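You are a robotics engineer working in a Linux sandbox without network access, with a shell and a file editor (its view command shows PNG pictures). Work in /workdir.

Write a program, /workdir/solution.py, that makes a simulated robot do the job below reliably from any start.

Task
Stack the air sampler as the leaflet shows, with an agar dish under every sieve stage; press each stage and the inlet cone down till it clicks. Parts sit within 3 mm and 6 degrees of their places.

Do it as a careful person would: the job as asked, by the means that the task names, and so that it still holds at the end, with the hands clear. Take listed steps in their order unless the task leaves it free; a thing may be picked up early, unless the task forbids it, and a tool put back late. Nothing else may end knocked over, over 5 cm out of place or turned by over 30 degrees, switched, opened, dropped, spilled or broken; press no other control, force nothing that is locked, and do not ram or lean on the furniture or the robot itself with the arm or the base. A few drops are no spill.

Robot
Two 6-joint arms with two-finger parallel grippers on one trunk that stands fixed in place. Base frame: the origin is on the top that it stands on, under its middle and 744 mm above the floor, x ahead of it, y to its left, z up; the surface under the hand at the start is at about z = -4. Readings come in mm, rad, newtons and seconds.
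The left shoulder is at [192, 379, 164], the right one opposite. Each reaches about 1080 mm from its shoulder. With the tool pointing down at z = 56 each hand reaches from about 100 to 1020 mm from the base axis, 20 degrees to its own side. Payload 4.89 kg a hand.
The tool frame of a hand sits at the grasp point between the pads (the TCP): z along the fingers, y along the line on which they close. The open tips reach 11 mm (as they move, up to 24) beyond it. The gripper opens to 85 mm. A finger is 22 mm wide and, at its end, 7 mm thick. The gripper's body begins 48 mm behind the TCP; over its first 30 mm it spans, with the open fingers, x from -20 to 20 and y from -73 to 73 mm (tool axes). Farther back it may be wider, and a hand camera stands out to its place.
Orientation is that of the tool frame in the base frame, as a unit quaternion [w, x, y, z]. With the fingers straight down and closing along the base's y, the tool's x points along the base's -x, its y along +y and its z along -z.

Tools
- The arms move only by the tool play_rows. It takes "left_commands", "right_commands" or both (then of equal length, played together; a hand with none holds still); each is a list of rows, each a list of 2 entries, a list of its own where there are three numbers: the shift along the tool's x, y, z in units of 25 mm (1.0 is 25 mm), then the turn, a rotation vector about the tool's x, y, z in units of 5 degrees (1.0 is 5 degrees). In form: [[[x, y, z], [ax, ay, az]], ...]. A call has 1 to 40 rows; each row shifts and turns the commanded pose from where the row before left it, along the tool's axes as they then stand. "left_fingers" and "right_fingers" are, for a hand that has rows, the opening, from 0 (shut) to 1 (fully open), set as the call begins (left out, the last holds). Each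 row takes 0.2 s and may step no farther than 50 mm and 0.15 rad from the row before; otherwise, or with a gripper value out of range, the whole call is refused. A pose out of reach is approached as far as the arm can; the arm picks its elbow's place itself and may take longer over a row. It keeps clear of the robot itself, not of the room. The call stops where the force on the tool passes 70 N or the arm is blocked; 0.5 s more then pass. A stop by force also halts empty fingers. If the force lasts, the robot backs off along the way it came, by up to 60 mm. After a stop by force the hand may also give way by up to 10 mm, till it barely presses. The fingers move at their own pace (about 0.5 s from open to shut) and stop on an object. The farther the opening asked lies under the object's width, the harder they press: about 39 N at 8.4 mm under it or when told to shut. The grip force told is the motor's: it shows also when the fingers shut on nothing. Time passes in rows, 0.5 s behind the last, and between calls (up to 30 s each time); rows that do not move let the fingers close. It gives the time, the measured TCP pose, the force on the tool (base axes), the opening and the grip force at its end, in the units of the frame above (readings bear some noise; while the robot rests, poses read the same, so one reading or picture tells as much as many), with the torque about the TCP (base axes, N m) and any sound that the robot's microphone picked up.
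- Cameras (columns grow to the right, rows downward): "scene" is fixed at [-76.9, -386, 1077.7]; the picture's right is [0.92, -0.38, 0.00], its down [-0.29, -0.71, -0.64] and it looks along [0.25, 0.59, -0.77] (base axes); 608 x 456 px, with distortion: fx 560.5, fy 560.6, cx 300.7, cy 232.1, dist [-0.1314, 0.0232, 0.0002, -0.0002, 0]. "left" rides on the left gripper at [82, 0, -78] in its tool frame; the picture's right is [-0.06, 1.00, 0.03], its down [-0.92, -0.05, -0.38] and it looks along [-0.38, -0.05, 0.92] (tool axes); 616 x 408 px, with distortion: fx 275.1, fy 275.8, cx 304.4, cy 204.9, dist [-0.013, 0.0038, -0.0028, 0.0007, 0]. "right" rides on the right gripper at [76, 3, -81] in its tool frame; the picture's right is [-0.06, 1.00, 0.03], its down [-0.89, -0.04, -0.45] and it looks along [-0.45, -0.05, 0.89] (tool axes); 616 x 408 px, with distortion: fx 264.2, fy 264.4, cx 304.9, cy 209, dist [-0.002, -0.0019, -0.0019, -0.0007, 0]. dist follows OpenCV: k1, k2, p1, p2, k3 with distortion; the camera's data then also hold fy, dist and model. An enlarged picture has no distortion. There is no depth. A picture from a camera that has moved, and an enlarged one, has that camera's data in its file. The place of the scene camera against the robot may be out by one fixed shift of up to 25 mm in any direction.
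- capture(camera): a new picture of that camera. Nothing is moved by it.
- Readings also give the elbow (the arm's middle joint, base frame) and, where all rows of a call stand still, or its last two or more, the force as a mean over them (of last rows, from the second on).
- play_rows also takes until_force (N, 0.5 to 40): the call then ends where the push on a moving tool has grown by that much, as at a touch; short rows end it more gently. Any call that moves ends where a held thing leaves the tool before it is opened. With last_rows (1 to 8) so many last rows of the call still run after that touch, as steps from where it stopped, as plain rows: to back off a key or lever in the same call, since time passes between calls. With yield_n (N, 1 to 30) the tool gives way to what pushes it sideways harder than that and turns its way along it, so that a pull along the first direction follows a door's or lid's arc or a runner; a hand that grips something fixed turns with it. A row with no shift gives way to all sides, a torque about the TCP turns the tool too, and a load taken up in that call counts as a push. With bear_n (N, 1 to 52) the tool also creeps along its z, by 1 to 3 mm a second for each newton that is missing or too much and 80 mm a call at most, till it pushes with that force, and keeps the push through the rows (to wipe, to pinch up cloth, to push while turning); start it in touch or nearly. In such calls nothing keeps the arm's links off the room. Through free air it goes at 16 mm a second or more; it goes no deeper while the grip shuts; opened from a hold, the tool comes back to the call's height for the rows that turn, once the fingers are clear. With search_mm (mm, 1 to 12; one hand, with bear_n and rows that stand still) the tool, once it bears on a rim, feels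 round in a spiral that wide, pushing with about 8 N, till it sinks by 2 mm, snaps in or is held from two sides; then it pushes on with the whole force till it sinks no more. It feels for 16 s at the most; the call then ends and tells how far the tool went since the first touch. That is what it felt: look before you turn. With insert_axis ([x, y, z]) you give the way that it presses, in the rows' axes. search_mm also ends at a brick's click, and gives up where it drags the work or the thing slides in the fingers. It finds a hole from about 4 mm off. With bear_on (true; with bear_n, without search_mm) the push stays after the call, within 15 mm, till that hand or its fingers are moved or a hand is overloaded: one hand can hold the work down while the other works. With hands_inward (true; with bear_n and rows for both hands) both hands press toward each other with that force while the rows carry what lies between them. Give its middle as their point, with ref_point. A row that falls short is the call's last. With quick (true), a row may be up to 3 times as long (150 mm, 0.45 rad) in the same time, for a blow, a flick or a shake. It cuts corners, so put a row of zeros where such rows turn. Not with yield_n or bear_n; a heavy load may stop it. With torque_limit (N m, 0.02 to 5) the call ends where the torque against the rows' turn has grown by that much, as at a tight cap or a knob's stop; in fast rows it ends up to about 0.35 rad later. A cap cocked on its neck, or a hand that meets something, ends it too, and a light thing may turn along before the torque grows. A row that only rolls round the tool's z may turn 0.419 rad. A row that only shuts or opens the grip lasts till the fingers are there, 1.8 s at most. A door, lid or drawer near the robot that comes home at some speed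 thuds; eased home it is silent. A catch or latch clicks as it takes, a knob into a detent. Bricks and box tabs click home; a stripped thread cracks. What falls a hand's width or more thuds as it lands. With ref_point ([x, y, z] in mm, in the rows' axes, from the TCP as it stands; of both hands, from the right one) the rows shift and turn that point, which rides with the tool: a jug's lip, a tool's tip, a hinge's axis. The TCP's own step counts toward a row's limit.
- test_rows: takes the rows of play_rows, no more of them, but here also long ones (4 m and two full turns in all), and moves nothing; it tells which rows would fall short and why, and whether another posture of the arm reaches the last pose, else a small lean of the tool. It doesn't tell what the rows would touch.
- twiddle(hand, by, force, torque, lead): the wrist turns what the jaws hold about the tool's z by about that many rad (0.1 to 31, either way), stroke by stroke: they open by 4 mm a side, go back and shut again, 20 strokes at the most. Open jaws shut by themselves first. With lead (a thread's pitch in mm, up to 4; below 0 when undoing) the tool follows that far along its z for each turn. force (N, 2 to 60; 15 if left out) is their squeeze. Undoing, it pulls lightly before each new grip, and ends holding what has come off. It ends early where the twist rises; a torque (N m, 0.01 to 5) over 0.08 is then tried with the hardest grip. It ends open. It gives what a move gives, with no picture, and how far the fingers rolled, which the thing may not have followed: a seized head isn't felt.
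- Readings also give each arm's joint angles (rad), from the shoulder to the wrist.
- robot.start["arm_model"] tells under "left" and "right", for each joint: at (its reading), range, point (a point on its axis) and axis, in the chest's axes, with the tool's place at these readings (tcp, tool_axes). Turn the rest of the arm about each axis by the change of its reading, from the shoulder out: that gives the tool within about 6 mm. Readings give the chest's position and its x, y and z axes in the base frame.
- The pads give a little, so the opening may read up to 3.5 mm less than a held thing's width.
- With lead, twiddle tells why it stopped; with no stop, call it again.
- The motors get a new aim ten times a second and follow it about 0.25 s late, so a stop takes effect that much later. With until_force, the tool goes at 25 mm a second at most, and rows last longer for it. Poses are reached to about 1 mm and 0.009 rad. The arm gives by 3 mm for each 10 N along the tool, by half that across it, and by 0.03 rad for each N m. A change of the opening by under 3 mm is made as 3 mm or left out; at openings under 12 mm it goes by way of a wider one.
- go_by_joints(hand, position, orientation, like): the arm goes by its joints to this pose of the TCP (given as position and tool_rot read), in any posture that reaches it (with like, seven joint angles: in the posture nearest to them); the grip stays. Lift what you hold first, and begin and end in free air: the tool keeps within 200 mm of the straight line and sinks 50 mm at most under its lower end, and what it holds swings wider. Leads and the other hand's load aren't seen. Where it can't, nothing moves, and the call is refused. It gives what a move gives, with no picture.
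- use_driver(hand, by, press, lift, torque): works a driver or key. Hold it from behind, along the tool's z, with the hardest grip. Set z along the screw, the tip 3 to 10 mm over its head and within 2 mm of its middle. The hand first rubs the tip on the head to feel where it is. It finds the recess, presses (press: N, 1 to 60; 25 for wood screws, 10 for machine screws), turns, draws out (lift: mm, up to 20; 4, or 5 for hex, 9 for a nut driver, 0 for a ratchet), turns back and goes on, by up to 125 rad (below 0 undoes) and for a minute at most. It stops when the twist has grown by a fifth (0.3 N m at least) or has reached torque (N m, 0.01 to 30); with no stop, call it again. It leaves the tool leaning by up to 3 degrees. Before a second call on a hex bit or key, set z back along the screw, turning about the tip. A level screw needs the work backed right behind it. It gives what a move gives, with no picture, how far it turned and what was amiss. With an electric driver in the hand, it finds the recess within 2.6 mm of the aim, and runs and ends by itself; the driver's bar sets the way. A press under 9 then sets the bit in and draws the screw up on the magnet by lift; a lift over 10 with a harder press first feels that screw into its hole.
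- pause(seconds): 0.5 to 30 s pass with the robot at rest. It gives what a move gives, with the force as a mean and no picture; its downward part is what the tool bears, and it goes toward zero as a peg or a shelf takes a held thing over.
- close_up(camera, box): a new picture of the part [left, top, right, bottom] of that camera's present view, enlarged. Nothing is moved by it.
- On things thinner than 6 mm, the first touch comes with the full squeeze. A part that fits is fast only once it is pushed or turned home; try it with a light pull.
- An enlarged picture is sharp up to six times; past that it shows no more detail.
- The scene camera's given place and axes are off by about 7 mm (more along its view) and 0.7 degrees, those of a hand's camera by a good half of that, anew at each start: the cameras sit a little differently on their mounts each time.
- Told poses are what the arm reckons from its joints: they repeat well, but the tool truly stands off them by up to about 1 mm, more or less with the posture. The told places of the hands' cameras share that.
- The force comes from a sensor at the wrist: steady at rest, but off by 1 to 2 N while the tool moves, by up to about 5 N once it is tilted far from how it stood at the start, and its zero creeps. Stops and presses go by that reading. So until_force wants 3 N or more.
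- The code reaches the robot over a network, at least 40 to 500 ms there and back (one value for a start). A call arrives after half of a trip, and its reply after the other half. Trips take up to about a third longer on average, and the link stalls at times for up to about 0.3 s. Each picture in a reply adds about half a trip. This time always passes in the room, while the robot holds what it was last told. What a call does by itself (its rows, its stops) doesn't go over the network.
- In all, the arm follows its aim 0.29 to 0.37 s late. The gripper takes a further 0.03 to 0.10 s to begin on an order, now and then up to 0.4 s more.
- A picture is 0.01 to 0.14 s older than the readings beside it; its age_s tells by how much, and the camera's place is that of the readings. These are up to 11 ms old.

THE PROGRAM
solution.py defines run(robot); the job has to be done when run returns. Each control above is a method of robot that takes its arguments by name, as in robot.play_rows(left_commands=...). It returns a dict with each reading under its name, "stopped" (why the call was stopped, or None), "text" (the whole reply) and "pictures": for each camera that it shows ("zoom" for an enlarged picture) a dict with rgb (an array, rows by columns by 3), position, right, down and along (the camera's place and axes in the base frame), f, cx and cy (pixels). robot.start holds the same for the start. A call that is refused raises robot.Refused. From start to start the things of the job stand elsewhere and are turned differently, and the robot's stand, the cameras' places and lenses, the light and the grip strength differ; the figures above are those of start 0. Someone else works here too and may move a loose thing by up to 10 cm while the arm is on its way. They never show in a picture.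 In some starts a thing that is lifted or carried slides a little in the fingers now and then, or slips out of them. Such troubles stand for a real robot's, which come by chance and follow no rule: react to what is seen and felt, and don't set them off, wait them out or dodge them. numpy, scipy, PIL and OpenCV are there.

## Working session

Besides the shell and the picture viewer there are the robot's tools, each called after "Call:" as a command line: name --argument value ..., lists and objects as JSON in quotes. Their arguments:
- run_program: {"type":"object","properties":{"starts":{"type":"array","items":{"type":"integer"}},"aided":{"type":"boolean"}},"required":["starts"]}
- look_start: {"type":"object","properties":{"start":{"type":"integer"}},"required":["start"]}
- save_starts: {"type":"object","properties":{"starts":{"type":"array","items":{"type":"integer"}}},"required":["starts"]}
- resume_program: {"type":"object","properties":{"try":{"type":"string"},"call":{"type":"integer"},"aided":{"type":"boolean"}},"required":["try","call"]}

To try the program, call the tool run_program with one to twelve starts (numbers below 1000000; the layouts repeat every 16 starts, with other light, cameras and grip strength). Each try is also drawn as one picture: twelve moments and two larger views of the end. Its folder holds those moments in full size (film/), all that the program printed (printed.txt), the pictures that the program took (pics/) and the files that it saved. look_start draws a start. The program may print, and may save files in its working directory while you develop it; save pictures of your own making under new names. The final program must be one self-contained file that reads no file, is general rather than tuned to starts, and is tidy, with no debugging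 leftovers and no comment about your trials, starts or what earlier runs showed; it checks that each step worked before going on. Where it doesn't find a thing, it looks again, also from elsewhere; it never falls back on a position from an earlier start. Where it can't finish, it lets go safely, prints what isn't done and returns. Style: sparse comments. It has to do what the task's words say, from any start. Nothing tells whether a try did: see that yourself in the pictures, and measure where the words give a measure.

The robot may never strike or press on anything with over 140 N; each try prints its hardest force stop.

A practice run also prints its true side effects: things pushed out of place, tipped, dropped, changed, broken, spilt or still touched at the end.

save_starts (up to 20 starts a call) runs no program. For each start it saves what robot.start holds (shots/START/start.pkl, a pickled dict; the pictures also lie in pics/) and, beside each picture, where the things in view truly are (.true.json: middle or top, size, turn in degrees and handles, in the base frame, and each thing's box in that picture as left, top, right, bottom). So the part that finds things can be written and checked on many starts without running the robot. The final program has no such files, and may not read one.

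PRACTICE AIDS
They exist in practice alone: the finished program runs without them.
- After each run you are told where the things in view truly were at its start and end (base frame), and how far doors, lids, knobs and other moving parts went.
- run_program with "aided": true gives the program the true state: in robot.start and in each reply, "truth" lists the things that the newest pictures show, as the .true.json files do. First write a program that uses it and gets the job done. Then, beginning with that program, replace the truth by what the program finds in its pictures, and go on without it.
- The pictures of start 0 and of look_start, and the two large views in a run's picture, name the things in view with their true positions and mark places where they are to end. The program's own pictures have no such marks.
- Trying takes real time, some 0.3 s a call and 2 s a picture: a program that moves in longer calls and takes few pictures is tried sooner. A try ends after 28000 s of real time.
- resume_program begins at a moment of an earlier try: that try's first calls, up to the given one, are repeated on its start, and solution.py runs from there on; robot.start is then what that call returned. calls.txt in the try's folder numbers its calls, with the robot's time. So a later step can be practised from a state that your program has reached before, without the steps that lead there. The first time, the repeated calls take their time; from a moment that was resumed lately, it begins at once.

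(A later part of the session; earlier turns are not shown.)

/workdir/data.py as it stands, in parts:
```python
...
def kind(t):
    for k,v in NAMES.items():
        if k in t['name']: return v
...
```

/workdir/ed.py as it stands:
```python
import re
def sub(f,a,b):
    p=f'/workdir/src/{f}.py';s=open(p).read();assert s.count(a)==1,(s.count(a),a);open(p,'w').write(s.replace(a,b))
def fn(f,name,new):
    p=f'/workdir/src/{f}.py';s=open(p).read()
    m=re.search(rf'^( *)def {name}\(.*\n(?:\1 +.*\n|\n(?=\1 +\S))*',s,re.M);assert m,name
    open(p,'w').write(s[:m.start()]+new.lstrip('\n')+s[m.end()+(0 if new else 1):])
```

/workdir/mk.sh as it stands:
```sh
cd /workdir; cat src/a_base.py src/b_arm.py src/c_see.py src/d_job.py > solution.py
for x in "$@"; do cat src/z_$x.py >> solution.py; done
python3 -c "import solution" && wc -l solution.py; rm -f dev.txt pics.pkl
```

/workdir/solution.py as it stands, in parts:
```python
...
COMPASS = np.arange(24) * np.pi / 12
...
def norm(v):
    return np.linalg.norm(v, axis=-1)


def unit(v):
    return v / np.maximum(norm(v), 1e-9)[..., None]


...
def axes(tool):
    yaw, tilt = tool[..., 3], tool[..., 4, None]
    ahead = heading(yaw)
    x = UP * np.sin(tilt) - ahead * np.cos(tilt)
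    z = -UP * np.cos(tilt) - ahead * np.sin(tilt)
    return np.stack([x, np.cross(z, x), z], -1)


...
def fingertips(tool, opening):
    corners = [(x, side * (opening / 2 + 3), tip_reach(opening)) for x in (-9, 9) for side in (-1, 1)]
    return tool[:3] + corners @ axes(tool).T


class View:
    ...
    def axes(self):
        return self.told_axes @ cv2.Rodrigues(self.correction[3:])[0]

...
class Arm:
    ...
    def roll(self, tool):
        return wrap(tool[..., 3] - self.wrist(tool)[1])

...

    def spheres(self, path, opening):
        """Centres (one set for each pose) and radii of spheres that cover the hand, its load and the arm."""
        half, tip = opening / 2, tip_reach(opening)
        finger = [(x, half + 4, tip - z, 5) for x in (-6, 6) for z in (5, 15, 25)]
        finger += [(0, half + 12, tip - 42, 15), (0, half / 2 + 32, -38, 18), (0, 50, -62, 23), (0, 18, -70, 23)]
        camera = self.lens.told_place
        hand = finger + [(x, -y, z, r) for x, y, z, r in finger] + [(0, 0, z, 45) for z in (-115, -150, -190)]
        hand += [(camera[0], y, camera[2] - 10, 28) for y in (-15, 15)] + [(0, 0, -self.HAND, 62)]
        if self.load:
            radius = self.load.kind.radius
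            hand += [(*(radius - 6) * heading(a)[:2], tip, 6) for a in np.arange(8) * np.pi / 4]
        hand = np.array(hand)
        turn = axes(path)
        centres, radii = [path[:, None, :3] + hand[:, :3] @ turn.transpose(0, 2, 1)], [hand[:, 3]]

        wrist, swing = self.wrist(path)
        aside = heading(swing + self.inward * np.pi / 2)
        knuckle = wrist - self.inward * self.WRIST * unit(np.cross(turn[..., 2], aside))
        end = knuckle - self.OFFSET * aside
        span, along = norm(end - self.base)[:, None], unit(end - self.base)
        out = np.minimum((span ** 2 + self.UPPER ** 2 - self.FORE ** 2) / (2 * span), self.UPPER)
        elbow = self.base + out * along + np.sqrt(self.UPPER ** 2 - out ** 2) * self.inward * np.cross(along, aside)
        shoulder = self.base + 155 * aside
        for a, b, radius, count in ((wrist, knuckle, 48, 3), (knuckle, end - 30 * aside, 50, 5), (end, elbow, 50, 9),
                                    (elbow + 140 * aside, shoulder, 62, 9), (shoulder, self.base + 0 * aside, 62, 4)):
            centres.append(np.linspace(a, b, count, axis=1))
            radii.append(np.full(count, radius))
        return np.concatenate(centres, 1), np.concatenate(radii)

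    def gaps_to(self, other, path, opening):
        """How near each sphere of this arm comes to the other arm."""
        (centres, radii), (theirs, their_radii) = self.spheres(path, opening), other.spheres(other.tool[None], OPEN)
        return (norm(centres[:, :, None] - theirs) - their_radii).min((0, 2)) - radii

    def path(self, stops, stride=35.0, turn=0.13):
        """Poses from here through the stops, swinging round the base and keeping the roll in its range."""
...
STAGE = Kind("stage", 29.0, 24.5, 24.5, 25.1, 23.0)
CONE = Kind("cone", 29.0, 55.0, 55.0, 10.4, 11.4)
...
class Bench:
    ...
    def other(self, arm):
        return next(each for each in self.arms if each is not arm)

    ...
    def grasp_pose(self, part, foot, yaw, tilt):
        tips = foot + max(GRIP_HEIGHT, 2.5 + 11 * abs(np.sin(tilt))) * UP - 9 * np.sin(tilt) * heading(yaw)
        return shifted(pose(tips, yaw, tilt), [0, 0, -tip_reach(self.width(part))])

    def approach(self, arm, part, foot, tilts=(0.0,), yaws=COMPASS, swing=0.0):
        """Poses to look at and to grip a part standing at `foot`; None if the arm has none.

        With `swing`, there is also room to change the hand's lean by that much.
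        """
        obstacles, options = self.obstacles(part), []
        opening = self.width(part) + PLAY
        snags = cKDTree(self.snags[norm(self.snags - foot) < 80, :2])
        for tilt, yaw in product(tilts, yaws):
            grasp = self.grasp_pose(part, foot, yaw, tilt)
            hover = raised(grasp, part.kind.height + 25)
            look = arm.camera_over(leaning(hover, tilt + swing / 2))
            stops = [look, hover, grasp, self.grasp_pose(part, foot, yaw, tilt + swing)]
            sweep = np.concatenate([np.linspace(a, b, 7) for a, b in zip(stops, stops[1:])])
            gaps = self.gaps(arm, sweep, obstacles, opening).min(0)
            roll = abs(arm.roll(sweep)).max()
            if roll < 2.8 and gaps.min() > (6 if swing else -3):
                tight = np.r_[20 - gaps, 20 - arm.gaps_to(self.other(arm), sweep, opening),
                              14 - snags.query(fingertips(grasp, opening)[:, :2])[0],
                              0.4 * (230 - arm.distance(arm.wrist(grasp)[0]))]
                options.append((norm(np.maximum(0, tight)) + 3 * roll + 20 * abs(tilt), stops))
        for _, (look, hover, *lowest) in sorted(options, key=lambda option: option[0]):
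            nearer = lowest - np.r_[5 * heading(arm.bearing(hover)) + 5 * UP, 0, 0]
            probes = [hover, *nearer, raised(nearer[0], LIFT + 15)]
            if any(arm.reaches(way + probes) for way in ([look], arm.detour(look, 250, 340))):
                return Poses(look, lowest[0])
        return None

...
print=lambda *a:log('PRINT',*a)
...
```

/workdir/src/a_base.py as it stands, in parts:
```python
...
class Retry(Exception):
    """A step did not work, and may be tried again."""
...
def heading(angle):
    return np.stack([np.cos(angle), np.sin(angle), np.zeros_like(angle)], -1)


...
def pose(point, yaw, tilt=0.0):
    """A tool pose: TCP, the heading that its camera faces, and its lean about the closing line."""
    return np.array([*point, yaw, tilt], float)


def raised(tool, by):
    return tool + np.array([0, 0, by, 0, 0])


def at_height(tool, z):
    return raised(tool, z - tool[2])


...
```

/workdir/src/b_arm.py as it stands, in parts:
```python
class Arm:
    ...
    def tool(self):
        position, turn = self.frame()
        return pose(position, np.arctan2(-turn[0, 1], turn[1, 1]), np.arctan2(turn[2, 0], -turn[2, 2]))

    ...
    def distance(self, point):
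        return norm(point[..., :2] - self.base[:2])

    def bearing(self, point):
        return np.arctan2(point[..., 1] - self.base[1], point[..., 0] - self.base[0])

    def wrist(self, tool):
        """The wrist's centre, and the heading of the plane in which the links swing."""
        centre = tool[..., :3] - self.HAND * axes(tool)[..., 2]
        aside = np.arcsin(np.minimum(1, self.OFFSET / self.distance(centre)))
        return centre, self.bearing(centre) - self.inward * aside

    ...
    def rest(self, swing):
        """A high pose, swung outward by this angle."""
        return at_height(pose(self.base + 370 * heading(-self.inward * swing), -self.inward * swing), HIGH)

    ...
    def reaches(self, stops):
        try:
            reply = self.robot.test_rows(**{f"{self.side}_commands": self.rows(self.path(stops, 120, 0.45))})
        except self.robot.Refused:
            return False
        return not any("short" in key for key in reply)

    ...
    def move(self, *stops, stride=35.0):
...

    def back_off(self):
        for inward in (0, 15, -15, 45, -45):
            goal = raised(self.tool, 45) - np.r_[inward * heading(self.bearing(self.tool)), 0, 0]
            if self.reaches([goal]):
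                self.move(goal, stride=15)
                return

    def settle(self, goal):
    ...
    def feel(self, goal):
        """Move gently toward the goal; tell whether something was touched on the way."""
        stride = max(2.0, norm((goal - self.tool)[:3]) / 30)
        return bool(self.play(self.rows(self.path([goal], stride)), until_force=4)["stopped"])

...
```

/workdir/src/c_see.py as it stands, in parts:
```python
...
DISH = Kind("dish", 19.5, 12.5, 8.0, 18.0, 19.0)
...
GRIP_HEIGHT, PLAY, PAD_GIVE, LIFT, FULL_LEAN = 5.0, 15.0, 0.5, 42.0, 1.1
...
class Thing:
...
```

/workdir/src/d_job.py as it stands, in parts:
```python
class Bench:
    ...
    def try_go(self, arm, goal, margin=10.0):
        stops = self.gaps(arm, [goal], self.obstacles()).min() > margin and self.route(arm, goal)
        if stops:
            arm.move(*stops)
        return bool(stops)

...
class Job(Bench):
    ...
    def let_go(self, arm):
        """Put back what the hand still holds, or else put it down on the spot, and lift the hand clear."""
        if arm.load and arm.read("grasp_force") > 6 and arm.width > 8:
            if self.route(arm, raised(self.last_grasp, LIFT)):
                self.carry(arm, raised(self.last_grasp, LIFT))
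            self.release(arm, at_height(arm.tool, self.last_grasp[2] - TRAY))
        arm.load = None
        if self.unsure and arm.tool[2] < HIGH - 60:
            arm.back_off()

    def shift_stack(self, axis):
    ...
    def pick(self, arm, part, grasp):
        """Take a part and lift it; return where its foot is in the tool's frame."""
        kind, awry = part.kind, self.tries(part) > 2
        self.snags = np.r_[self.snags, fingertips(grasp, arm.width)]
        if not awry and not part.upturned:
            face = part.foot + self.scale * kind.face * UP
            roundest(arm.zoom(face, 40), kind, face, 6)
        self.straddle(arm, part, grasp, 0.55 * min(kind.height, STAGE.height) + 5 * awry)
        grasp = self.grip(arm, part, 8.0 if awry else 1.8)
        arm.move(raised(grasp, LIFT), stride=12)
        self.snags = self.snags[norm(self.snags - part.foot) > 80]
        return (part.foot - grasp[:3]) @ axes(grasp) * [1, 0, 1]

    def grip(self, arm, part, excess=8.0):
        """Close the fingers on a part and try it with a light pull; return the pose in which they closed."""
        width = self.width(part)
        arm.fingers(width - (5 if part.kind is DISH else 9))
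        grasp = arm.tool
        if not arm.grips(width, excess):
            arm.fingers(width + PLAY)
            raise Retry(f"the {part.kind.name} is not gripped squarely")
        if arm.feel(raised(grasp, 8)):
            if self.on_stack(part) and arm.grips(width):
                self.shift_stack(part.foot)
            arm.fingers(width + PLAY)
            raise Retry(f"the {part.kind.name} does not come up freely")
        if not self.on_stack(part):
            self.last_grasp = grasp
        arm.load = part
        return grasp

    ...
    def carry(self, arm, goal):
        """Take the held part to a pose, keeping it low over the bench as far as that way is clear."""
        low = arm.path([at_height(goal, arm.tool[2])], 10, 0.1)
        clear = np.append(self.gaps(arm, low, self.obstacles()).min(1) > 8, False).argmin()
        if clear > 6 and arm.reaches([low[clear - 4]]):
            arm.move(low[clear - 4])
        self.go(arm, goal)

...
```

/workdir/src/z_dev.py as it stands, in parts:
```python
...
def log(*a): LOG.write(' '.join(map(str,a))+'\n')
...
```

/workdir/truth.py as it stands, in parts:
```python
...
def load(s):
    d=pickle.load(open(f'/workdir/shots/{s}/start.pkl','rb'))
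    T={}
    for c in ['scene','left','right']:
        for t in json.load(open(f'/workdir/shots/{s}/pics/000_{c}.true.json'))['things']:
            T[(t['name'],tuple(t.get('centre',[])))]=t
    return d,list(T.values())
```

```bash
cd /workdir && sed -n 1055,1085p runs/029_start329/calls.txt | cut -c1-260; cat runs/029_start329/printed.txt; cat src/z_dev.py
```

```text
1055 1095.0 s test_rows
1056 1096.7 s play_rows
1057 1097.1 s test_rows
1058 1101.3 s play_rows
1059 1101.7 s close_up
1060 1102.7 s test_rows
1061 1103.2 s test_rows
1062 1104.6 s play_rows
1063 1106.0 s play_rows
1064 1106.5 s close_up
1065 1110.2 s play_rows
1066 1111.5 s play_rows
1067 1113.1 s play_rows
1068 1115.1 s play_rows
1069 1116.6 s play_rows
1070 1117.1 s test_rows
1071 1117.6 s test_rows
1072 1118.0 s test_rows
1073 1118.5 s test_rows
1074 1118.9 s test_rows
1075 1119.4 s test_rows
1076 1119.8 s test_rows
1077 1120.3 s test_rows
1078 1120.7 s test_rows
1079 1121.2 s test_rows
1080 1121.6 s test_rows
1081 1122.1 s test_rows
1082 1122.6 s test_rows
1083 1123.0 s test_rows
1084 1123.5 s test_rows
1085 1124.0 s test_rows
Trouble: a pose is out of reach.
Trouble: there is no clear way.
Trouble: there is no clear way.
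Trouble: there is no clear way.
Trouble: there is no clear way.
Trouble: there is no clear way.
Trouble: there is no clear way.
Trouble: there is no clear way.
Trouble: there is no clear way.
Trouble: there is no clear way.
Trouble: there is no clear way.
Trouble: there is no clear way.
Stopped, as a step keeps failing. Not stacked: dish, red, cone.
The right hand could not withdraw: there is no clear way.

import pickle,sys,time,inspect
np.set_printoptions(precision=2,suppress=True,linewidth=200,legacy='1.25')
LOG=open('dev.txt','w',buffering=1); PICS=[]
def log(*a): LOG.write(' '.join(map(str,a))+'\n')
PF=open('pics.pkl','wb')
def keep(w,v):
    PICS.append(0);pickle.dump((w,{**v.__dict__,'rgb':cv2.imencode('.png',v.rgb.astype(np.uint8),[cv2.IMWRITE_PNG_COMPRESSION,1])[1]}),PF);PF.flush()
def who(): return '<'.join(f.function for f in inspect.stack(0)[2:7] if f.function not in('w','persist','run','_run','add_next','<module>'))
def hook(o,n,after):
    f=getattr(o,n) if o else globals()[n]
    def w(*a,**k):
        try: r=f(*a,**k)
        except Retry as e: log('!!',n,e); raise
        after(r,*a,**k); return r
    setattr(o,n,w) if o else globals().__setitem__(n,w)
hook(Arm,'play',lambda r,a,rows,opening=None,**k: log(f"  {r['time']:.0f}",a.side[0],who(),len(rows),k or'',a.tool,'F',a.read('wrist_force'),'w',a.width,a.read('grasp_force'),(r['stopped']or'')[:200].replace('the force on the tool changed by as much as was asked','touch'),r.get('heard','')))
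for n in('capture','zoom'): hook(Arm,n,lambda v,*a: keep(who(),v))
hook(None,'trace',lambda r,v,k,g,s: log('TRACE',len(PICS)-1,k.name,g,r[0],round(r[1],3),np.round(appraise(v,k,r[0]),2)))
hook(None,'spot_twice',lambda r,p,k,l: log(' spot',len(PICS)-2,k.name,[(int(t.foot[0]),int(t.foot[1]),round(float(t.score),2)) for t in r]))
hook(Bench,'search',lambda r,*a: log('SEARCH',[(t.name,int(t.foot[0]),int(t.foot[1]),round(float(t.score),2),int(t.hue)) for t in r]))
hook(Bench,'measure',lambda r,j,a,t: log('MEAS',t.name,r[0],'UPTURNED'*bool(t.upturned)))
hook(Bench,'bare_place',lambda r,*a: log('BARE',r))
hook(Bench,'approach',lambda r,j,a,p,*x,**k: log('APPR',a.side,p.name,r and r[1]))
hook(Bench,'calibrate',lambda r,j,a,t,d: log('CAL',a.side,round(r,4),a.correction*[1,1,1,100,100,100],t.foot))
hook(Job,'feel_rim',lambda r,j,o,d=0: log('RIM',round(r,2),'over',round(j.builder.tool[2]-o[2],2)))
hook(Job,'rim_round',lambda r,j,v,d: log('ROUND',r,(d-r)[:2]))
hook(Job,'pick',lambda r,j,*a: (log('HOLD',r),setattr(j,'hold',r)))
hook(Job,'straddle',lambda r,j,a,p,g,h: log('FLOOR',p.name,round(p.foot[2],2),round(a.tool[2]-g[2],2)))
hook(None,'whole_board',lambda r,*a: log('BOARD',len(r) and (r.mean(0),r[:,2].max().round(),norm(r[0]-r[-28]).round())))
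def reaches(a,stops):
    try: r=a.robot.test_rows(**{f"{a.side}_commands": a.rows(a.path(stops, 120, 0.45))})
    except a.robot.Refused as e: log('  NOREACH',a.side[0],who(),'refused',str(e)[:100]);return False
    if any('short' in k for k in r): log('  NOREACH',a.side[0],who(),len(stops),stops[-1],r['text'].replace('\n',' ')[:260]);return False
    return True
Arm.reaches=reaches
def limit(r,a,*x,**k):
    if r['time']>LIMIT: sys.exit('too long')
LIMIT=3000
hook(Arm,'play',limit)
_run=run
def run(robot):
    t=time.time()
    try: _run(robot)
    finally:
        log('REAL',time.time()-t)
def held(r,j,p): j.builder.zoom(j.builder.tool[:3]-15*UP,40)
hook(Job,'find_seat',held)
TOLD=set()
def capture(a):
    r=a.robot.capture(camera=a.side)
    T=r.get('truth',[]);T=T.get('things',[]) if isinstance(T,dict) else T
    for t in T:
        if any(k in t['name'] for k in('dish','stage','cone')) and t.get('tilt',0)>2 or 'sampler leaflet' in t['name']:
            k=(t['name'],tuple(t['centre']),t['tilt'])
            if k not in TOLD: TOLD.add(k);log('TRUE',*k)
    v=View(r["pictures"][a.side],a.correction);keep('wide'+who(),v);return v
Arm.capture=capture
print=lambda *a:log('PRINT',*a)
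hook(None,'side_outline',lambda r,*a: log('SIDE',len(PICS)-1,a[1].name,a[2],r))
hook(Bench,'changed_places',lambda r,*a: log('CHANGED',np.array(r)[:,:2].round().tolist()))
```

```bash
cd /workdir && grep -n "LIFT" src/a_base.py src/c_see.py src/d_job.py; cat > src/z_stuck.py <<'E'

def run(robot):
    robot.start.setdefault('arm_model',{s:{'point':[[60,y,0]]} for s,y in(('left',420),('right',-420))})
    j=Job(robot);a=j.arms[1];log('AT',a.tool,a.distance(a.wrist(a.tool)[0]),a.width)
    for up in (10,22,35,50,80,140,240):
        log('UP',up,[(o,a.reaches([raised(a.tool,up)+np.r_[o*heading(a.bearing(a.tool)),0,0]])) for o in (-15,0,10,20,45,90,180)])
E
sh mk.sh dev stuck
```

```text
src/c_see.py:19:GRIP_HEIGHT, PLAY, PAD_GIVE, LIFT, FULL_LEAN = 5.0, 15.0, 0.5, 42.0, 1.1
src/d_job.py:200:            probes = [hover, *nearer, raised(nearer[0], LIFT + 15)]
src/d_job.py:359:            if self.route(arm, raised(self.last_grasp, LIFT)):
src/d_job.py:360:                self.carry(arm, raised(self.last_grasp, LIFT))
src/d_job.py:497:        arm.move(raised(self.grip(arm, part, 4.0), LIFT), stride=12)
src/d_job.py:509:        arm.move(raised(grasp, LIFT), stride=12)
src/d_job.py:573:        self.carry(arm, raised(grasp, LIFT))
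1343 solution.py
```

Call:
resume_program --try "029_start329" --call 1067

```text
start 329: the program ran to its end; ended at 1138 s after 51 calls; force stops 0; side effects: as dish5 is still touched; picture: runs/032_start329/film.png
truly, at the start (base frame, mm): small agar dish middle [201.0, -307.0, 1.0], turned -26.0 degrees; small agar dish middle [258.0, -291.0, 1.0], turned -80.0 degrees; small agar dish middle [279.0, -427.0, 1.0], turned 138.0 degrees; small agar dish middle [357.0, -292.0, 1.0], turned 65.0 degrees; small agar dish middle [359.0, -414.0, 1.0], turned -176.0 degrees; purple sieve stage middle [331.0, 297.0, 7.0], turned -112.0 degrees; blue sieve stage middle [315.0, 200.0, 7.0], turned 44.0 degrees; green sieve stage middle [397.0, 199.0, 7.0], turned 85.0 degrees; yellow sieve stage middle [203.0, 196.0, 7.0], turned -151.0 degrees; orange sieve stage middle [215.0, 326.0, 7.0], turned 53.0 degrees; red sieve stage middle [438.0, 280.0, 7.0], turned 126.0 degrees; inlet cone middle [420.0, -365.0, 22.0], turned 113.0 degrees; bench fermenter middle [511.0, -660.0, 72.0], turned 83.0 degrees; sampler leaflet middle [611.0, -17.0, 122.0], turned -91.0 degrees; blue plug middle [550.0, -515.0, -2.0], turned -177.0 degrees; yellow plug middle [581.0, -514.0, -2.0], turned -177.0 degrees
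truly, at the end (base frame, mm): small agar dish middle [177.0, -425.0, 1.0], turned -32.0 degrees; orange sieve stage middle [354.0, -19.0, 140.0], turned -158.0 degrees; red sieve stage middle [438.0, 280.0, 7.0], turned 126.0 degrees; agar tray middle [302.0, -353.0, -2.0], turned -83.0 degrees; bench fermenter middle [511.0, -660.0, 72.0], turned 83.0 degrees; yellow plug middle [581.0, -514.0, -2.0], turned -177.0 degrees; teal t-shirt middle [493.0, 608.0, 41.0], its own corners (two of the hem, then the upper outer ends) [[338.0, 555.0, 38.0], [333.0, 647.0, 40.0], [433.0, 705.0, 40.0], [443.0, 505.0, 40.0]], the middle of its top edge [309.0, 599.0, 32.0], 28% lying open; folded teal t-shirt middle [479.0, 603.0, 20.0], turned 94.0 degrees; red plug middle [616.0, -512.0, -2.0], turned -177.0 degrees
```

```bash
cd /workdir && grep -E "^(AT|UP)" runs/032_start329/dev.txt; grep NOREACH runs/032_start329/dev.txt | head -5 | cut -c1-400
```

```text
AT [ 183.9  -422.9    23.5     0.26    0.55] 247.10274966800645 37.5
UP 10 [(-15, False), (0, True), (10, True), (20, True), (45, True), (90, True), (180, True)]
UP 22 [(-15, False), (0, True), (10, True), (20, True), (45, True), (90, True), (180, True)]
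UP 35 [(-15, False), (0, False), (10, True), (20, True), (45, True), (90, True), (180, True)]
UP 50 [(-15, False), (0, False), (10, True), (20, True), (45, True), (90, True), (180, True)]
UP 80 [(-15, False), (0, False), (10, True), (20, True), (45, True), (90, True), (180, True)]
UP 140 [(-15, False), (0, False), (10, True), (20, True), (45, True), (90, True), (180, True)]
UP 240 [(-15, False), (0, False), (10, True), (20, True), (45, True), (90, True), (180, True)]
  NOREACH r _run_code<_run_module_as_main 1 [ 168.9  -422.56   33.5     0.26    0.55] right hand would fall short: row 1 (row 1: the arm would meet the robot's body; short by 11.0 mm and 0.0 rad; no clear posture reaches the last pose from here)
  NOREACH r _run_code<_run_module_as_main 1 [ 168.9  -422.56   45.5     0.26    0.55] right hand would fall short: row 1 (row 1: the arm would meet the robot's body; short by 18.0 mm and 0.0 rad; no clear posture reaches the last pose from here)
  NOREACH r _run_code<_run_module_as_main 1 [ 168.9  -422.56   58.5     0.26    0.55] right hand would fall short: row 1 (row 1: the arm would meet the robot's body; short by 26.0 mm and 0.0 rad; no clear posture reaches the last pose from here)
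  NOREACH r _run_code<_run_module_as_main 1 [ 183.9  -422.9    58.5     0.26    0.55] right hand would fall short: row 1 (row 1: the arm would meet the robot's body; short by 13.0 mm and 0.0 rad; no clear posture reaches the last pose from here; it does with the tool turned by [0.105, 0.227, -0.105] rad about the base axes)
  NOREACH r _run_code<_run_module_as_main 1 [ 168.9  -422.56   73.5     0.26    0.55] right hand would fall short: row 1 (row 1: the arm would meet the robot's body; short by 37.0 mm and 0.0 rad; no clear posture reaches the last pose from here)
```

```bash
cd /workdir && cat > p35.py <<'E'
from ed import *
sub('b_arm','''    def back_off(self):
        for inward in (0, 15, -15, 45, -45):
            goal = raised(self.tool, 45) - np.r_[inward * heading(self.bearing(self.tool)), 0, 0]
            if self.reaches([goal]):
                self.move(goal, stride=15)
                return
''','''    def rise(self, height):
        """Go up to this height, swerving from or toward the base if need be; tell whether that could be done."""
        for outward in (0, 15, -15, 45, -45):
            goal = at_height(self.tool, height) + np.r_[outward * heading(self.bearing(self.tool)), 0, 0]
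            if self.reaches([goal]):
                self.move(goal, stride=12)
                return True
        return False
''')
sub('d_job','            arm.back_off()\n','            arm.rise(arm.tool[2] + 45)\n')
sub('d_job','        arm.move(raised(self.grip(arm, part, 4.0), LIFT), stride=12)\n','        self.lift(arm, part, 4.0)\n')
sub('d_job','''        grasp = self.grip(arm, part, 8.0 if awry else 1.8)
        arm.move(raised(grasp, LIFT), stride=12)
''','''        grasp = self.lift(arm, part, 8.0 if awry else 1.8)
''')
sub('d_job','''    def grip(self, arm, part, excess=8.0):
''','''    def lift(self, arm, part, excess):
        grasp = self.grip(arm, part, excess)
        if not arm.rise(grasp[2] + LIFT):
            raise Retry(f"there is no room to lift the {part.kind.name}")
        return grasp

    def grip(self, arm, part, excess=8.0):
''')
E
python3 p35.py; grep -n back_off src/*.py
cat > src/z_stuck.py <<'E'

def run(robot):
    robot.start.setdefault('arm_model',{s:{'point':[[60,y,0]]} for s,y in(('left',420),('right',-420))})
    j=Job(robot);a=j.arms[1];log('AT',a.tool,a.distance(a.wrist(a.tool)[0]),a.width)
    a.load=Thing(DISH,np.array([177,-425,-2.]));g=j.last_grasp=a.tool
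    a.feel(raised(g,8));log('RISE',a.rise(g[2]+LIFT),a.tool)
    j.carry(a,pose([300,-180,g[2]+LIFT+20],0.6,0.55));log('THERE',a.tool,a.width)
    j.unsure=True;j.let_go(a);log('REST',j.try_go(a,a.rest(0.0)))
E
sh mk.sh dev stuck
```

```text
1352 solution.py
```

Call:
resume_program --try "029_start329" --call 1067

```text
start 329: the program ran to its end; ended at 1140 s after 22 calls; force stops 0; side effects: none; picture: runs/033_start329/film.png
truly, at the start (base frame, mm): small agar dish middle [201.0, -307.0, 1.0], turned -26.0 degrees; small agar dish middle [258.0, -291.0, 1.0], turned -80.0 degrees; small agar dish middle [279.0, -427.0, 1.0], turned 138.0 degrees; small agar dish middle [357.0, -292.0, 1.0], turned 65.0 degrees; small agar dish middle [359.0, -414.0, 1.0], turned -176.0 degrees; purple sieve stage middle [331.0, 297.0, 7.0], turned -112.0 degrees; blue sieve stage middle [315.0, 200.0, 7.0], turned 44.0 degrees; green sieve stage middle [397.0, 199.0, 7.0], turned 85.0 degrees; yellow sieve stage middle [203.0, 196.0, 7.0], turned -151.0 degrees; orange sieve stage middle [215.0, 326.0, 7.0], turned 53.0 degrees; red sieve stage middle [438.0, 280.0, 7.0], turned 126.0 degrees; inlet cone middle [420.0, -365.0, 22.0], turned 113.0 degrees; bench fermenter middle [511.0, -660.0, 72.0], turned 83.0 degrees; sampler leaflet middle [611.0, -17.0, 122.0], turned -91.0 degrees; blue plug middle [550.0, -515.0, -2.0], turned -177.0 degrees; yellow plug middle [581.0, -514.0, -2.0], turned -177.0 degrees
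truly, at the end (base frame, mm): small agar dish middle [176.0, -422.0, 1.0], turned -30.0 degrees; purple sieve stage middle [354.0, -19.0, 61.0], turned -127.0 degrees; blue sieve stage middle [354.0, -19.0, 80.0], turned 44.0 degrees; green sieve stage middle [354.0, -19.0, 100.0], turned 85.0 degrees; yellow sieve stage middle [354.0, -19.0, 120.0], turned -106.0 degrees; orange sieve stage middle [354.0, -19.0, 140.0], turned -158.0 degrees; red sieve stage middle [438.0, 280.0, 7.0], turned 126.0 degrees; inlet cone middle [420.0, -365.0, 22.0], turned 113.0 degrees; agar tray middle [302.0, -353.0, -2.0], turned -83.0 degrees; blue plug middle [550.0, -515.0, -2.0], turned -177.0 degrees; bench fermenter middle [511.0, -660.0, 72.0], turned 83.0 degrees; yellow plug middle [581.0, -514.0, -2.0], turned -177.0 degrees; teal t-shirt middle [493.0, 608.0, 41.0], its own corners (two of the hem, then the upper outer ends) [[338.0, 555.0, 38.0], [333.0, 647.0, 40.0], [433.0, 705.0, 40.0], [443.0, 505.0, 40.0]], the middle of its top edge [309.0, 599.0, 32.0], 28% lying open; red plug middle [616.0, -512.0, -2.0], turned -177.0 degrees; folded teal t-shirt middle [479.0, 603.0, 20.0], turned 94.0 degrees
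```

```bash
cd /workdir && cut -c1-220 runs/033_start329/dev.txt; sh mk.sh; awk 'length>120' solution.py; grep -n "#" solution.py; python3 -m pyflakes solution.py 2>&1 | head; cp solution.py solution_v34.py
```

```text
AT [ 183.9  -422.9    23.5     0.26    0.55] 247.10274966800645 37.5
  1117 r feel 5 {'until_force': 4} [ 184.2  -423.2    31.1     0.26    0.54] F [-0.3  1.1 -2. ] w 37.5 16.4  
  NOREACH r rise<_run_code<_run_module_as_main 1 [ 184.2  -423.2    65.5     0.26    0.54] right hand would fall short: row 1 (row 1: the arm would meet the robot's body; short by 20.0 mm and 0.0 rad; no clear posture re
  1119 r move<rise 4  [ 199.4  -423.7    65.8     0.26    0.55] F [ 0.   0.7 -1.4] w 37.5 16.2  
RISE True [ 199.4  -423.7    65.8     0.26    0.55]
  1123 r move<carry 9  [ 302.   -207.4    64.4     0.57    0.56] F [-0.3  0.2 -1.7] w 37.5 17.0  
  1124 r move<go<carry 1  [ 299.7  -180.7    86.4     0.6     0.55] F [-0.1  0.7 -1.5] w 37.5 17.1  
THERE [ 299.7  -180.7    86.4     0.6     0.55] 37.5
  1128 r move<carry<let_go 10  [ 203.2  -414.     85.8     0.29    0.54] F [ 0.2  0.5 -1.8] w 37.5 16.6  
  1130 r move<go<carry 1  [ 185.3  -421.5    66.8     0.25    0.54] F [3.2 1.4 0.6] w 37.5 16.9  
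  1132 r feel<release<let_go 26 {'until_force': 4} [ 185.1  -421.7    66.2     0.25    0.54] F [ 0.3  0.1 -2.1] w 37.5 16.3 stopped in row 2 (right hand): touch; the commanded pose now lies on the row's line, as far alon
  1133 r fingers<release<let_go 2  [ 184.1  -421.8    66.1     0.25    0.54] F [-0.1  0.5 -1.7] w 54.0 0.0  
  NOREACH r rise<let_go<_run_code 1 [ 184.1  -421.8   111.1     0.25    0.54] right hand would fall short: row 1 (row 1: the arm would meet the robot's body; short by 15.0 mm and 0.0 rad; no clear posture reaches the las
  1136 r move<rise<let_go 4  [ 199.6  -421.8   111.9     0.25    0.54] F [-0.1  1.1 -1.7] w 54.0 0.1  
  1140 r move<try_go 11  [ 430.4 -420.6  379.6   -0.     0. ] F [ 0.5  0.1 -1.2] w 54.0 0.0  
REST True
1283 solution.py
154:        # The lean that puts the view straight down midway between the picture's edge and a held part.
275:                # Fingers that come off a pressed rim are taken for a lost grip.
342:# Hues of the stages in the leaflet's order, from the finest sieve (6) up to the coarsest (1).
1204:                # The part may have slid in the fingers: its height on the rim tells by how much.
python3.13: No module named pyflakes
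```

```bash
cd /workdir && ls shots | head -40 | tr '\n' ' '; cat > t_self.py <<'E'
import pickle,numpy as np
from solution import *
np.set_printoptions(precision=1,suppress=True,linewidth=200)
class R:
    start=pickle.load(open('shots/9/start.pkl','rb'))
    def capture(s,camera): return s.start
j=Job(R());a=j.arms[1]
def selfgap(path,op):
    c,r=a.spheres(np.array(path),op)
    n=len(r)-30
    d=norm(c[:,:n,None]-c[:,None,-13:])-r[:n,None]-r[-13:]
    return d.min((1,2))
for z in (23,45,58,66,96,111): print(z,selfgap([pose([184+o,-423,z],.26,.55) for o in(-15,0,10,20)],37.5),selfgap([pose([184+o,-423,z],.26,.55) for o in(-15,0,10,20)],54))
p=Thing(DISH,np.array([177,-425,-2.]))
for t in (0,.3,.55,.8):
    print(t,np.array([selfgap([raised(j.grasp_pose(p,p.foot,y,t),h) for h in(0,20,42)],54).min() for y in COMPASS]).round())
    print('   wrist',np.array([a.distance(a.wrist(j.grasp_pose(p,p.foot,y,t))[0]) for y in COMPASS]).round())
E
python3 t_self.py; grep -h "APPR right dish" runs/030_start329/dev.txt | tail -12
```

```text
0 1 10 11 12 13 14 15 16 17 18 19 2 20 21 22 23 24 25 26 27 28 29 3 30 31 4 44 47 5 6 60 63 7 8 9 23 [-11.7   2.6  12.4  22.3] [-11.7   2.6  12.4  22.3]
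45 [-15.3  -0.4   9.7  19.9] [-15.3  -0.4   9.7  19.9]
58 [-14.5   0.3  10.3  20.4] [-14.5   0.3  10.3  20.4]
66 [-12.9   1.7  11.5  21.5] [-12.9   1.7  11.5  21.5]
96 [-0.5 12.3 21.2 30.4] [-0.5 12.3 21.2 30.4]
111 [ 2.8 20.  28.7 37.3] [ 2.8 20.  28.7 37.3]
0 [-93. -93. -93. -93. -93. -93. -93. -93. -93. -93. -93. -93. -93. -93. -93. -93. -93. -93. -93. -93. -93. -93. -93. -93.]
   wrist [117. 117. 117. 117. 117. 117. 117. 117. 117. 117. 117. 117. 117. 117. 117. 117. 117. 117. 117. 117. 117. 117. 117. 117.]
0.3 [-43. -33. -20. -17. -17. -25. -58. -80. -79. -73. -74. -84. -89. -82. -73. -75. -80. -80. -82. -58. -70. -79. -64. -48.]
   wrist [193. 191. 185. 177. 166. 153. 137. 119. 100.  80.  61.  46.  42.  50.  67.  86. 106. 125. 142. 157. 170. 180. 187. 192.]
0.55 [ -5.  -0.   5.   9.   9.   2.  -5. -28. -75. -66. -74. -72. -81. -66. -73. -71. -73. -83. -71. -78. -55. -41. -27. -13.]
   wrist [251. 248. 241. 230. 215. 196. 174. 149. 122.  92.  62.  32.  17.  41.  72. 102. 131. 157. 181. 202. 220. 234. 244. 249.]
0.8 [ 30.  32.  33.  33.  27.  20.  13.  -0. -37. -88. -95. -88. -99. -88. -95. -94. -86. -72. -73. -44. -20.  -4.  10.  22.]
   wrist [300. 297. 289. 276. 259. 238. 213. 186. 156. 125.  96.  74.  67.  80. 105. 135. 166. 195. 222. 245. 265. 281. 292. 299.]
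APPR right dish [354.67 -18.79 160.33   0.79   0.  ]
APPR right dish None
APPR right dish [ 254.35 -191.15   21.68    0.      0.  ]
APPR right dish None
APPR right dish None
APPR right dish [ 185.09 -427.43   25.6     0.      0.55]
APPR right dish [ 260.5  -187.61   21.6     0.52    0.55]
APPR right dish [ 185.35 -425.72   25.6     0.      0.55]
APPR right dish [ 254.35 -191.15   21.68    0.      0.  ]
APPR right dish [ 255.7  -191.1    21.68    1.05    0.  ]
APPR right dish [354.72 -19.15 180.26   0.79   0.  ]
APPR right dish [354.73 -18.66 180.26   0.79   0.  ]
```

```bash
cd /workdir && cat >> t_self.py <<'E'
import glob,re
print()
res={}
for f in sorted(glob.glob('runs/0[12]*/dev.txt')):
    L=int(f.split('start')[1].split('/')[0])%16
    for l in open(f):
        m=re.match(r'\s+\d+ ([lr]) (\S+) \d+ (?:\{.*?\})?\s*\[(.*?)\] F \[(.*?)\] w (\S+)',l)
        if m:
            t=np.array(m[3].split(),float)
            if len(t)!=5: continue
            a=j.arms[m[1]=='r']
            if a.distance(t)>330: continue
            g=selfgap([t],float(m[5]))[0]
            if g<14: res.setdefault((L,f[5:8]),[]).append((round(g),m[2][:28],t.round(2).tolist(),m[4]))
for k,v in sorted(res.items()): print(k,len(v),min(v))
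E
python3 t_self.py | sed -n '15,$p'
```

```text
(6, '025') 7 (6, 'move<take_aim<relocate', [145.6, 624.1, 52.3, 2.62, 0.3], ' 0.8 -1.5  0.1')
(9, '016') 7 (-1, 'move<pick', [187.3, -426.7, 35.0, -0.0, 0.55], '-0.2  0.1  0.5')
(9, '018') 7 (-4, 'move<pick', [186.3, -424.8, 56.9, -0.01, 0.54], ' 0.4  2.2 -4.9')
(9, '025') 8 (-3, 'move<go<take_aim', [185.7, -426.0, 60.1, 0.0, 0.55], '0.  0.2 1.6')
(14, '025') 14 (-7, 'feel<straddle', [223.5, 384.6, 47.2, -0.0, 0.3], ' 0.5  1.  -0.2')
(15, '016') 8 (3, 'move<pick', [203.3, -518.4, 39.8, -0.79, 0.3], '-1.  -0.6  0. ')
(15, '018') 8 (4, 'move<pick', [202.5, -520.1, 67.4, -0.79, 0.3], '0.  0.5 0.6')
(15, '022') 5 (11, 'feel<pick', [212.5, -419.3, 36.6, -0.26, 0.54], '-0.8 -2.3 -0.2')
(15, '024') 5 (10, 'move<move<take_aim', [210.8, -419.1, 41.5, -0.26, 0.55], ' 0.3 -2.5  0.5')
(15, '025') 5 (10, 'feel<grip<pick', [211.8, -422.3, 38.8, -0.27, 0.54], '-0.1  0.6  0.1')
```

```bash
cd /workdir && diff solution_v29.py solution.py; cat src/x_reach.py
```

```text
280,282c280,283
<     def back_off(self):
<         for inward in (0, 15, 45):
<             goal = raised(self.tool, 45) - np.r_[inward * heading(self.bearing(self.tool)), 0, 0]
---
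>     def rise(self, height):
>         """Go up to this height, swerving from or toward the base if need be; tell whether that could be done."""
>         for outward in (0, 15, -15, 45, -45):
>             goal = at_height(self.tool, height) + np.r_[outward * heading(self.bearing(self.tool)), 0, 0]
284,285c285,287
<                 self.move(goal, stride=15)
<                 return
---
>                 self.move(goal, stride=12)
>                 return True
>         return False
784c786,787
<                               14 - snags.query(fingertips(grasp, opening)[:, :2])[0]]
---
>                               14 - snags.query(fingertips(grasp, opening)[:, :2])[0],
>                               0.4 * (230 - arm.distance(arm.wrist(grasp)[0]))]
788c791,792
<             if any(arm.reaches([*way, hover, *nearer]) for way in ([look], arm.detour(look, 250, 340))):
---
>             probes = [hover, *nearer, raised(nearer[0], LIFT + 15)]
>             if any(arm.reaches(way + probes) for way in ([look], arm.detour(look, 250, 340))):
944c948
<         """Put back what the hand still holds, and lift the hand clear."""
---
>         """Put back what the hand still holds, or else put it down on the spot, and lift the hand clear."""
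946c950,952
<             self.set_down(arm, self.last_grasp)
---
>             if self.route(arm, raised(self.last_grasp, LIFT)):
>                 self.carry(arm, raised(self.last_grasp, LIFT))
>             self.release(arm, at_height(arm.tool, self.last_grasp[2] - TRAY))
949c955
<             arm.back_off()
---
>             arm.rise(arm.tool[2] + 45)
1082c1088
<         arm.move(raised(self.grip(arm, part, 4.0), LIFT), stride=12)
---
>         self.lift(arm, part, 4.0)
1093,1094c1099
<         grasp = self.grip(arm, part, 8.0 if awry else 1.8)
<         arm.move(raised(grasp, LIFT), stride=12)
---
>         grasp = self.lift(arm, part, 8.0 if awry else 1.8)
1097a1103,1108
>     def lift(self, arm, part, excess):
>         grasp = self.grip(arm, part, excess)
>         if not arm.rise(grasp[2] + LIFT):
>             raise Retry(f"there is no room to lift the {part.kind.name}")
>         return grasp
> 
1151,1153c1162
<     def set_down(self, arm, grasp):
<         part = arm.load
<         self.carry(arm, raised(grasp, LIFT))
---
>     def release(self, arm, grasp):
1155c1164
<         arm.fingers(self.width(part) + PLAY)
---
>         arm.fingers(self.width(arm.load) + PLAY)
1157c1166,1171
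<         arm.move(raised(arm.tool, part.kind.height + 25), stride=15)
---
> 
>     def set_down(self, arm, grasp):
>         height = arm.load.kind.height
>         self.carry(arm, raised(grasp, LIFT))
>         self.release(arm, grasp)
>         arm.move(raised(arm.tool, height + 25), stride=15)
def run(robot):
    rd=dict(robot.start); arms=[Arm(robot,s,rd) for s in('left','right')]
    home=lambda a,y: pose([a.base[0]+360,a.base[1]+a.hand*60,HIGH],y,0)
    for a in arms: a.move(at_height(a.tool,HIGH),home(a,0))
    a=arms[1]; why={}
    def test(a,*goals):
        goals=[a.tool,*goals]
        P=np.concatenate([a.path(p,q)[::-3][::-1] for p,q in zip(goals,goals[1:])])
        r=robot.test_rows(**{a.side+'_commands':a.rows(P)})
        k=[k for k in r if 'short' in k]
        if not k: return '#'
        import re
        t=re.sub(r'[-\d.,]+ ?','',str(r[k[0]]))[:150]
        if t not in why: why[t]=(chr(97+len(why)),str(r[k[0]]))
        return why[t][0]
    for d in(140,155,170,190,215,240):
        out=[]
        for tilt in(-.5,-.25,0,.25,.5,.75,1):
            s=''
            for yaw in np.arange(16)*np.pi/8:
                if tilt*np.cos(yaw)<-.01: s+=' ';continue
                g=pose([a.base[0]+d,a.base[1],4],yaw,tilt); g[:3]-=axes(g)[:,2]*20
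                pre=g.copy();pre[:3]-=axes(g)[:,2]*50
                far=at_height(g,250);far[0]=a.base[0]+330
                s+=test(a,far,pre,g)
            out.append(s)
        print(d,'|'.join(out))
    for p in[(204,-421),(199,-517),(269,-403),(201,-307),(196,-285),(200,-200),(200,-100),(200,0),(300,-200)]:
        s=''
        for yaw in np.arange(8)*np.pi/4:
            g=pose([*p,25],yaw,0); s+=test(arms[0],at_height(g,100),g)
        print(p,s)
    for v in why.values(): print(v[0],v[1][:260])
```

```bash
cd /workdir && cat > p36.py <<'E'
from ed import *
sub('b_arm','''    def spheres(self, path, opening):
        """Centres (one set for each pose) and radii of spheres that cover the hand, its load and the arm."""
        half,''','''    def spheres(self, path, opening):
        """Centres (one set for each pose) and radii of spheres that cover the hand, its load and the arm."""
        centres, radii = zip(self.hand_spheres(path, opening), self.link_spheres(path))
        return np.concatenate(centres, 1), np.concatenate(radii)

    def hand_spheres(self, path, opening):
        half,''')
sub('b_arm','''        turn = axes(path)
        centres, radii = [path[:, None, :3] + hand[:, :3] @ turn.transpose(0, 2, 1)], [hand[:, 3]]

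        wrist, swing''','''        return path[:, None, :3] + hand[:, :3] @ axes(path).transpose(0, 2, 1), hand[:, 3]

    def link_spheres(self, path):
        wrist, swing''')
sub('b_arm','unit(np.cross(turn[..., 2], aside))','unit(np.cross(axes(path)[..., 2], aside))')
sub('b_arm','''        shoulder = self.base + 155 * aside
''','''        shoulder = self.base + 155 * aside
        centres, radii = [], []
''')
sub('b_arm','''    def gaps_to(self''','''    def own_gap(self, path, opening):
        """How near the hand comes to the thick links of its own arm: upper arm and shoulder."""
        (centres, radii), (links, link_radii) = self.hand_spheres(path, opening), self.link_spheres(path)
        gaps = norm(centres[:, :, None] - links[:, None]) - radii[:, None] - link_radii
        return gaps[..., link_radii > 60].min()

    def gaps_to(self''')
sub('d_job','''            roll = abs(arm.roll(sweep)).max()
            if roll < 2.8 and gaps.min() > (6 if swing else -3):
                tight = np.r_[20 - gaps, 20 - arm.gaps_to(self.other(arm), sweep, opening),
                              14 - snags.query(fingertips(grasp, opening)[:, :2])[0],
                              0.4 * (230 - arm.distance(arm.wrist(grasp)[0]))]
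''','''            roll, own_gap = abs(arm.roll(sweep)).max(), arm.own_gap(sweep, opening)
            if roll < 2.8 and own_gap > 5 and gaps.min() > (6 if swing else -3):
                tight = np.r_[20 - gaps, 25 - own_gap, 20 - arm.gaps_to(self.other(arm), sweep, opening),
                              14 - snags.query(fingertips(grasp, opening)[:, :2])[0]]
''')
sub('d_job','raised(nearer[0], LIFT + 15)','raised(nearer[0], LIFT)')
E
python3 p36.py; sh mk.sh; cat > t_self2.py <<'E'
import pickle,numpy as np
from solution import *
np.set_printoptions(precision=2,suppress=True,linewidth=200)
class R:
    start=pickle.load(open('shots/9/start.pkl','rb'))
    def capture(s,camera): return s.start
j=Job(R());a=j.arms[1]
Arm.reaches=lambda *a:True
for kind in (DISH,STAGE,CONE):
  for d in (95,105,117,130,150,170,190,210,230,250,270):
    p=Thing(kind,np.array([60+d,-420,-2.]))
    out=[]
    for tilts in ((0.0,), (0.3, -0.3), (0.55, -0.5), (0.8,)):
        r=j.approach(a,p,p.foot,tilts)
        out.append(r and (round(r.grasp[3],2),round(a.own_gap(np.array([raised(r.grasp,h) for h in (0,20,42,80,150)]),54))))
    print(kind.name,d,[o and tuple(map(float,o)) for o in out])
E
python3 t_self2.py
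```

```text
1293 solution.py
dish 95 [None, None, None, (0.79, 5.0)]
dish 105 [None, None, None, (0.79, 14.0)]
dish 117 [None, None, (0.79, 9.0), (0.0, 23.0)]
dish 130 [None, None, (0.79, 22.0), (6.02, 25.0)]
dish 150 [None, (0.79, 12.0), (0.0, 28.0), (5.76, 38.0)]
dish 170 [None, (0.52, 28.0), (5.76, 28.0), (5.5, 41.0)]
dish 190 [(1.83, 25.0), (0.0, 31.0), (5.5, 34.0), (5.5, 62.0)]
dish 210 [(0.52, 30.0), (5.5, 27.0), (5.5, 56.0), (5.5, 81.0)]
dish 230 [(0.0, 26.0), (5.76, 58.0), (5.76, 91.0), (5.76, 119.0)]
dish 250 [(5.76, 44.0), (5.76, 80.0), (5.76, 112.0), (5.76, 141.0)]
dish 270 [(5.76, 68.0), (5.76, 102.0), (5.76, 134.0), (5.76, 159.0)]
stage 95 [None, None, None, (0.79, 3.0)]
stage 105 [None, None, None, (0.79, 12.0)]
stage 117 [None, None, (0.79, 8.0), (0.0, 20.0)]
stage 130 [None, None, (0.79, 21.0), (6.02, 23.0)]
stage 150 [None, (0.79, 11.0), (0.0, 27.0), (5.76, 35.0)]
stage 170 [None, (0.52, 27.0), (5.76, 26.0), (5.5, 38.0)]
stage 190 [(1.83, 25.0), (0.0, 30.0), (5.5, 32.0), (5.5, 60.0)]
stage 210 [(0.52, 30.0), (5.5, 26.0), (5.5, 54.0), (5.5, 79.0)]
stage 230 [(0.0, 26.0), (5.76, 57.0), (5.76, 89.0), (5.76, 117.0)]
stage 250 [(5.76, 44.0), (5.76, 79.0), (5.76, 111.0), (5.76, 138.0)]
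stage 270 [(5.76, 68.0), (5.76, 101.0), (5.76, 132.0), (5.76, 157.0)]
cone 95 [None, None, None, (0.52, 2.0)]
cone 105 [None, None, None, (0.52, 12.0)]
cone 117 [None, None, (0.79, 8.0), (0.0, 20.0)]
cone 130 [None, None, (0.79, 21.0), (6.02, 23.0)]
cone 150 [None, (0.79, 11.0), (0.0, 27.0), (5.5, 18.0)]
cone 170 [None, (0.52, 27.0), (5.76, 26.0), (5.5, 38.0)]
cone 190 [(1.83, 25.0), (0.0, 30.0), (5.5, 32.0), (5.5, 60.0)]
cone 210 [(0.52, 30.0), (5.5, 26.0), (5.5, 54.0), (5.5, 79.0)]
cone 230 [(0.0, 26.0), (5.76, 57.0), (5.76, 89.0), (5.76, 117.0)]
cone 250 [(5.76, 44.0), (5.76, 79.0), (5.76, 111.0), (5.76, 138.0)]
cone 270 [(5.76, 68.0), (5.76, 101.0), (5.76, 132.0), (5.76, 157.0)]
```

```bash
cd /workdir && awk 'length>120' solution.py; cp solution.py solution_v34.py; tail -12 solution.py
```

```text
            except Retry as trouble:
                print(f"The {arm.side} hand could not withdraw: {trouble}.")


def run(robot):
    job = Job(robot)
    try:
        job.run()
        print("The sampler is stacked.")
    except (GiveUp, robot.Refused) as reason:
        print(f"Stopped, as {reason}. Not stacked: {', '.join(name for _, name in job.to_do)}.")
    job.withdraw()
```

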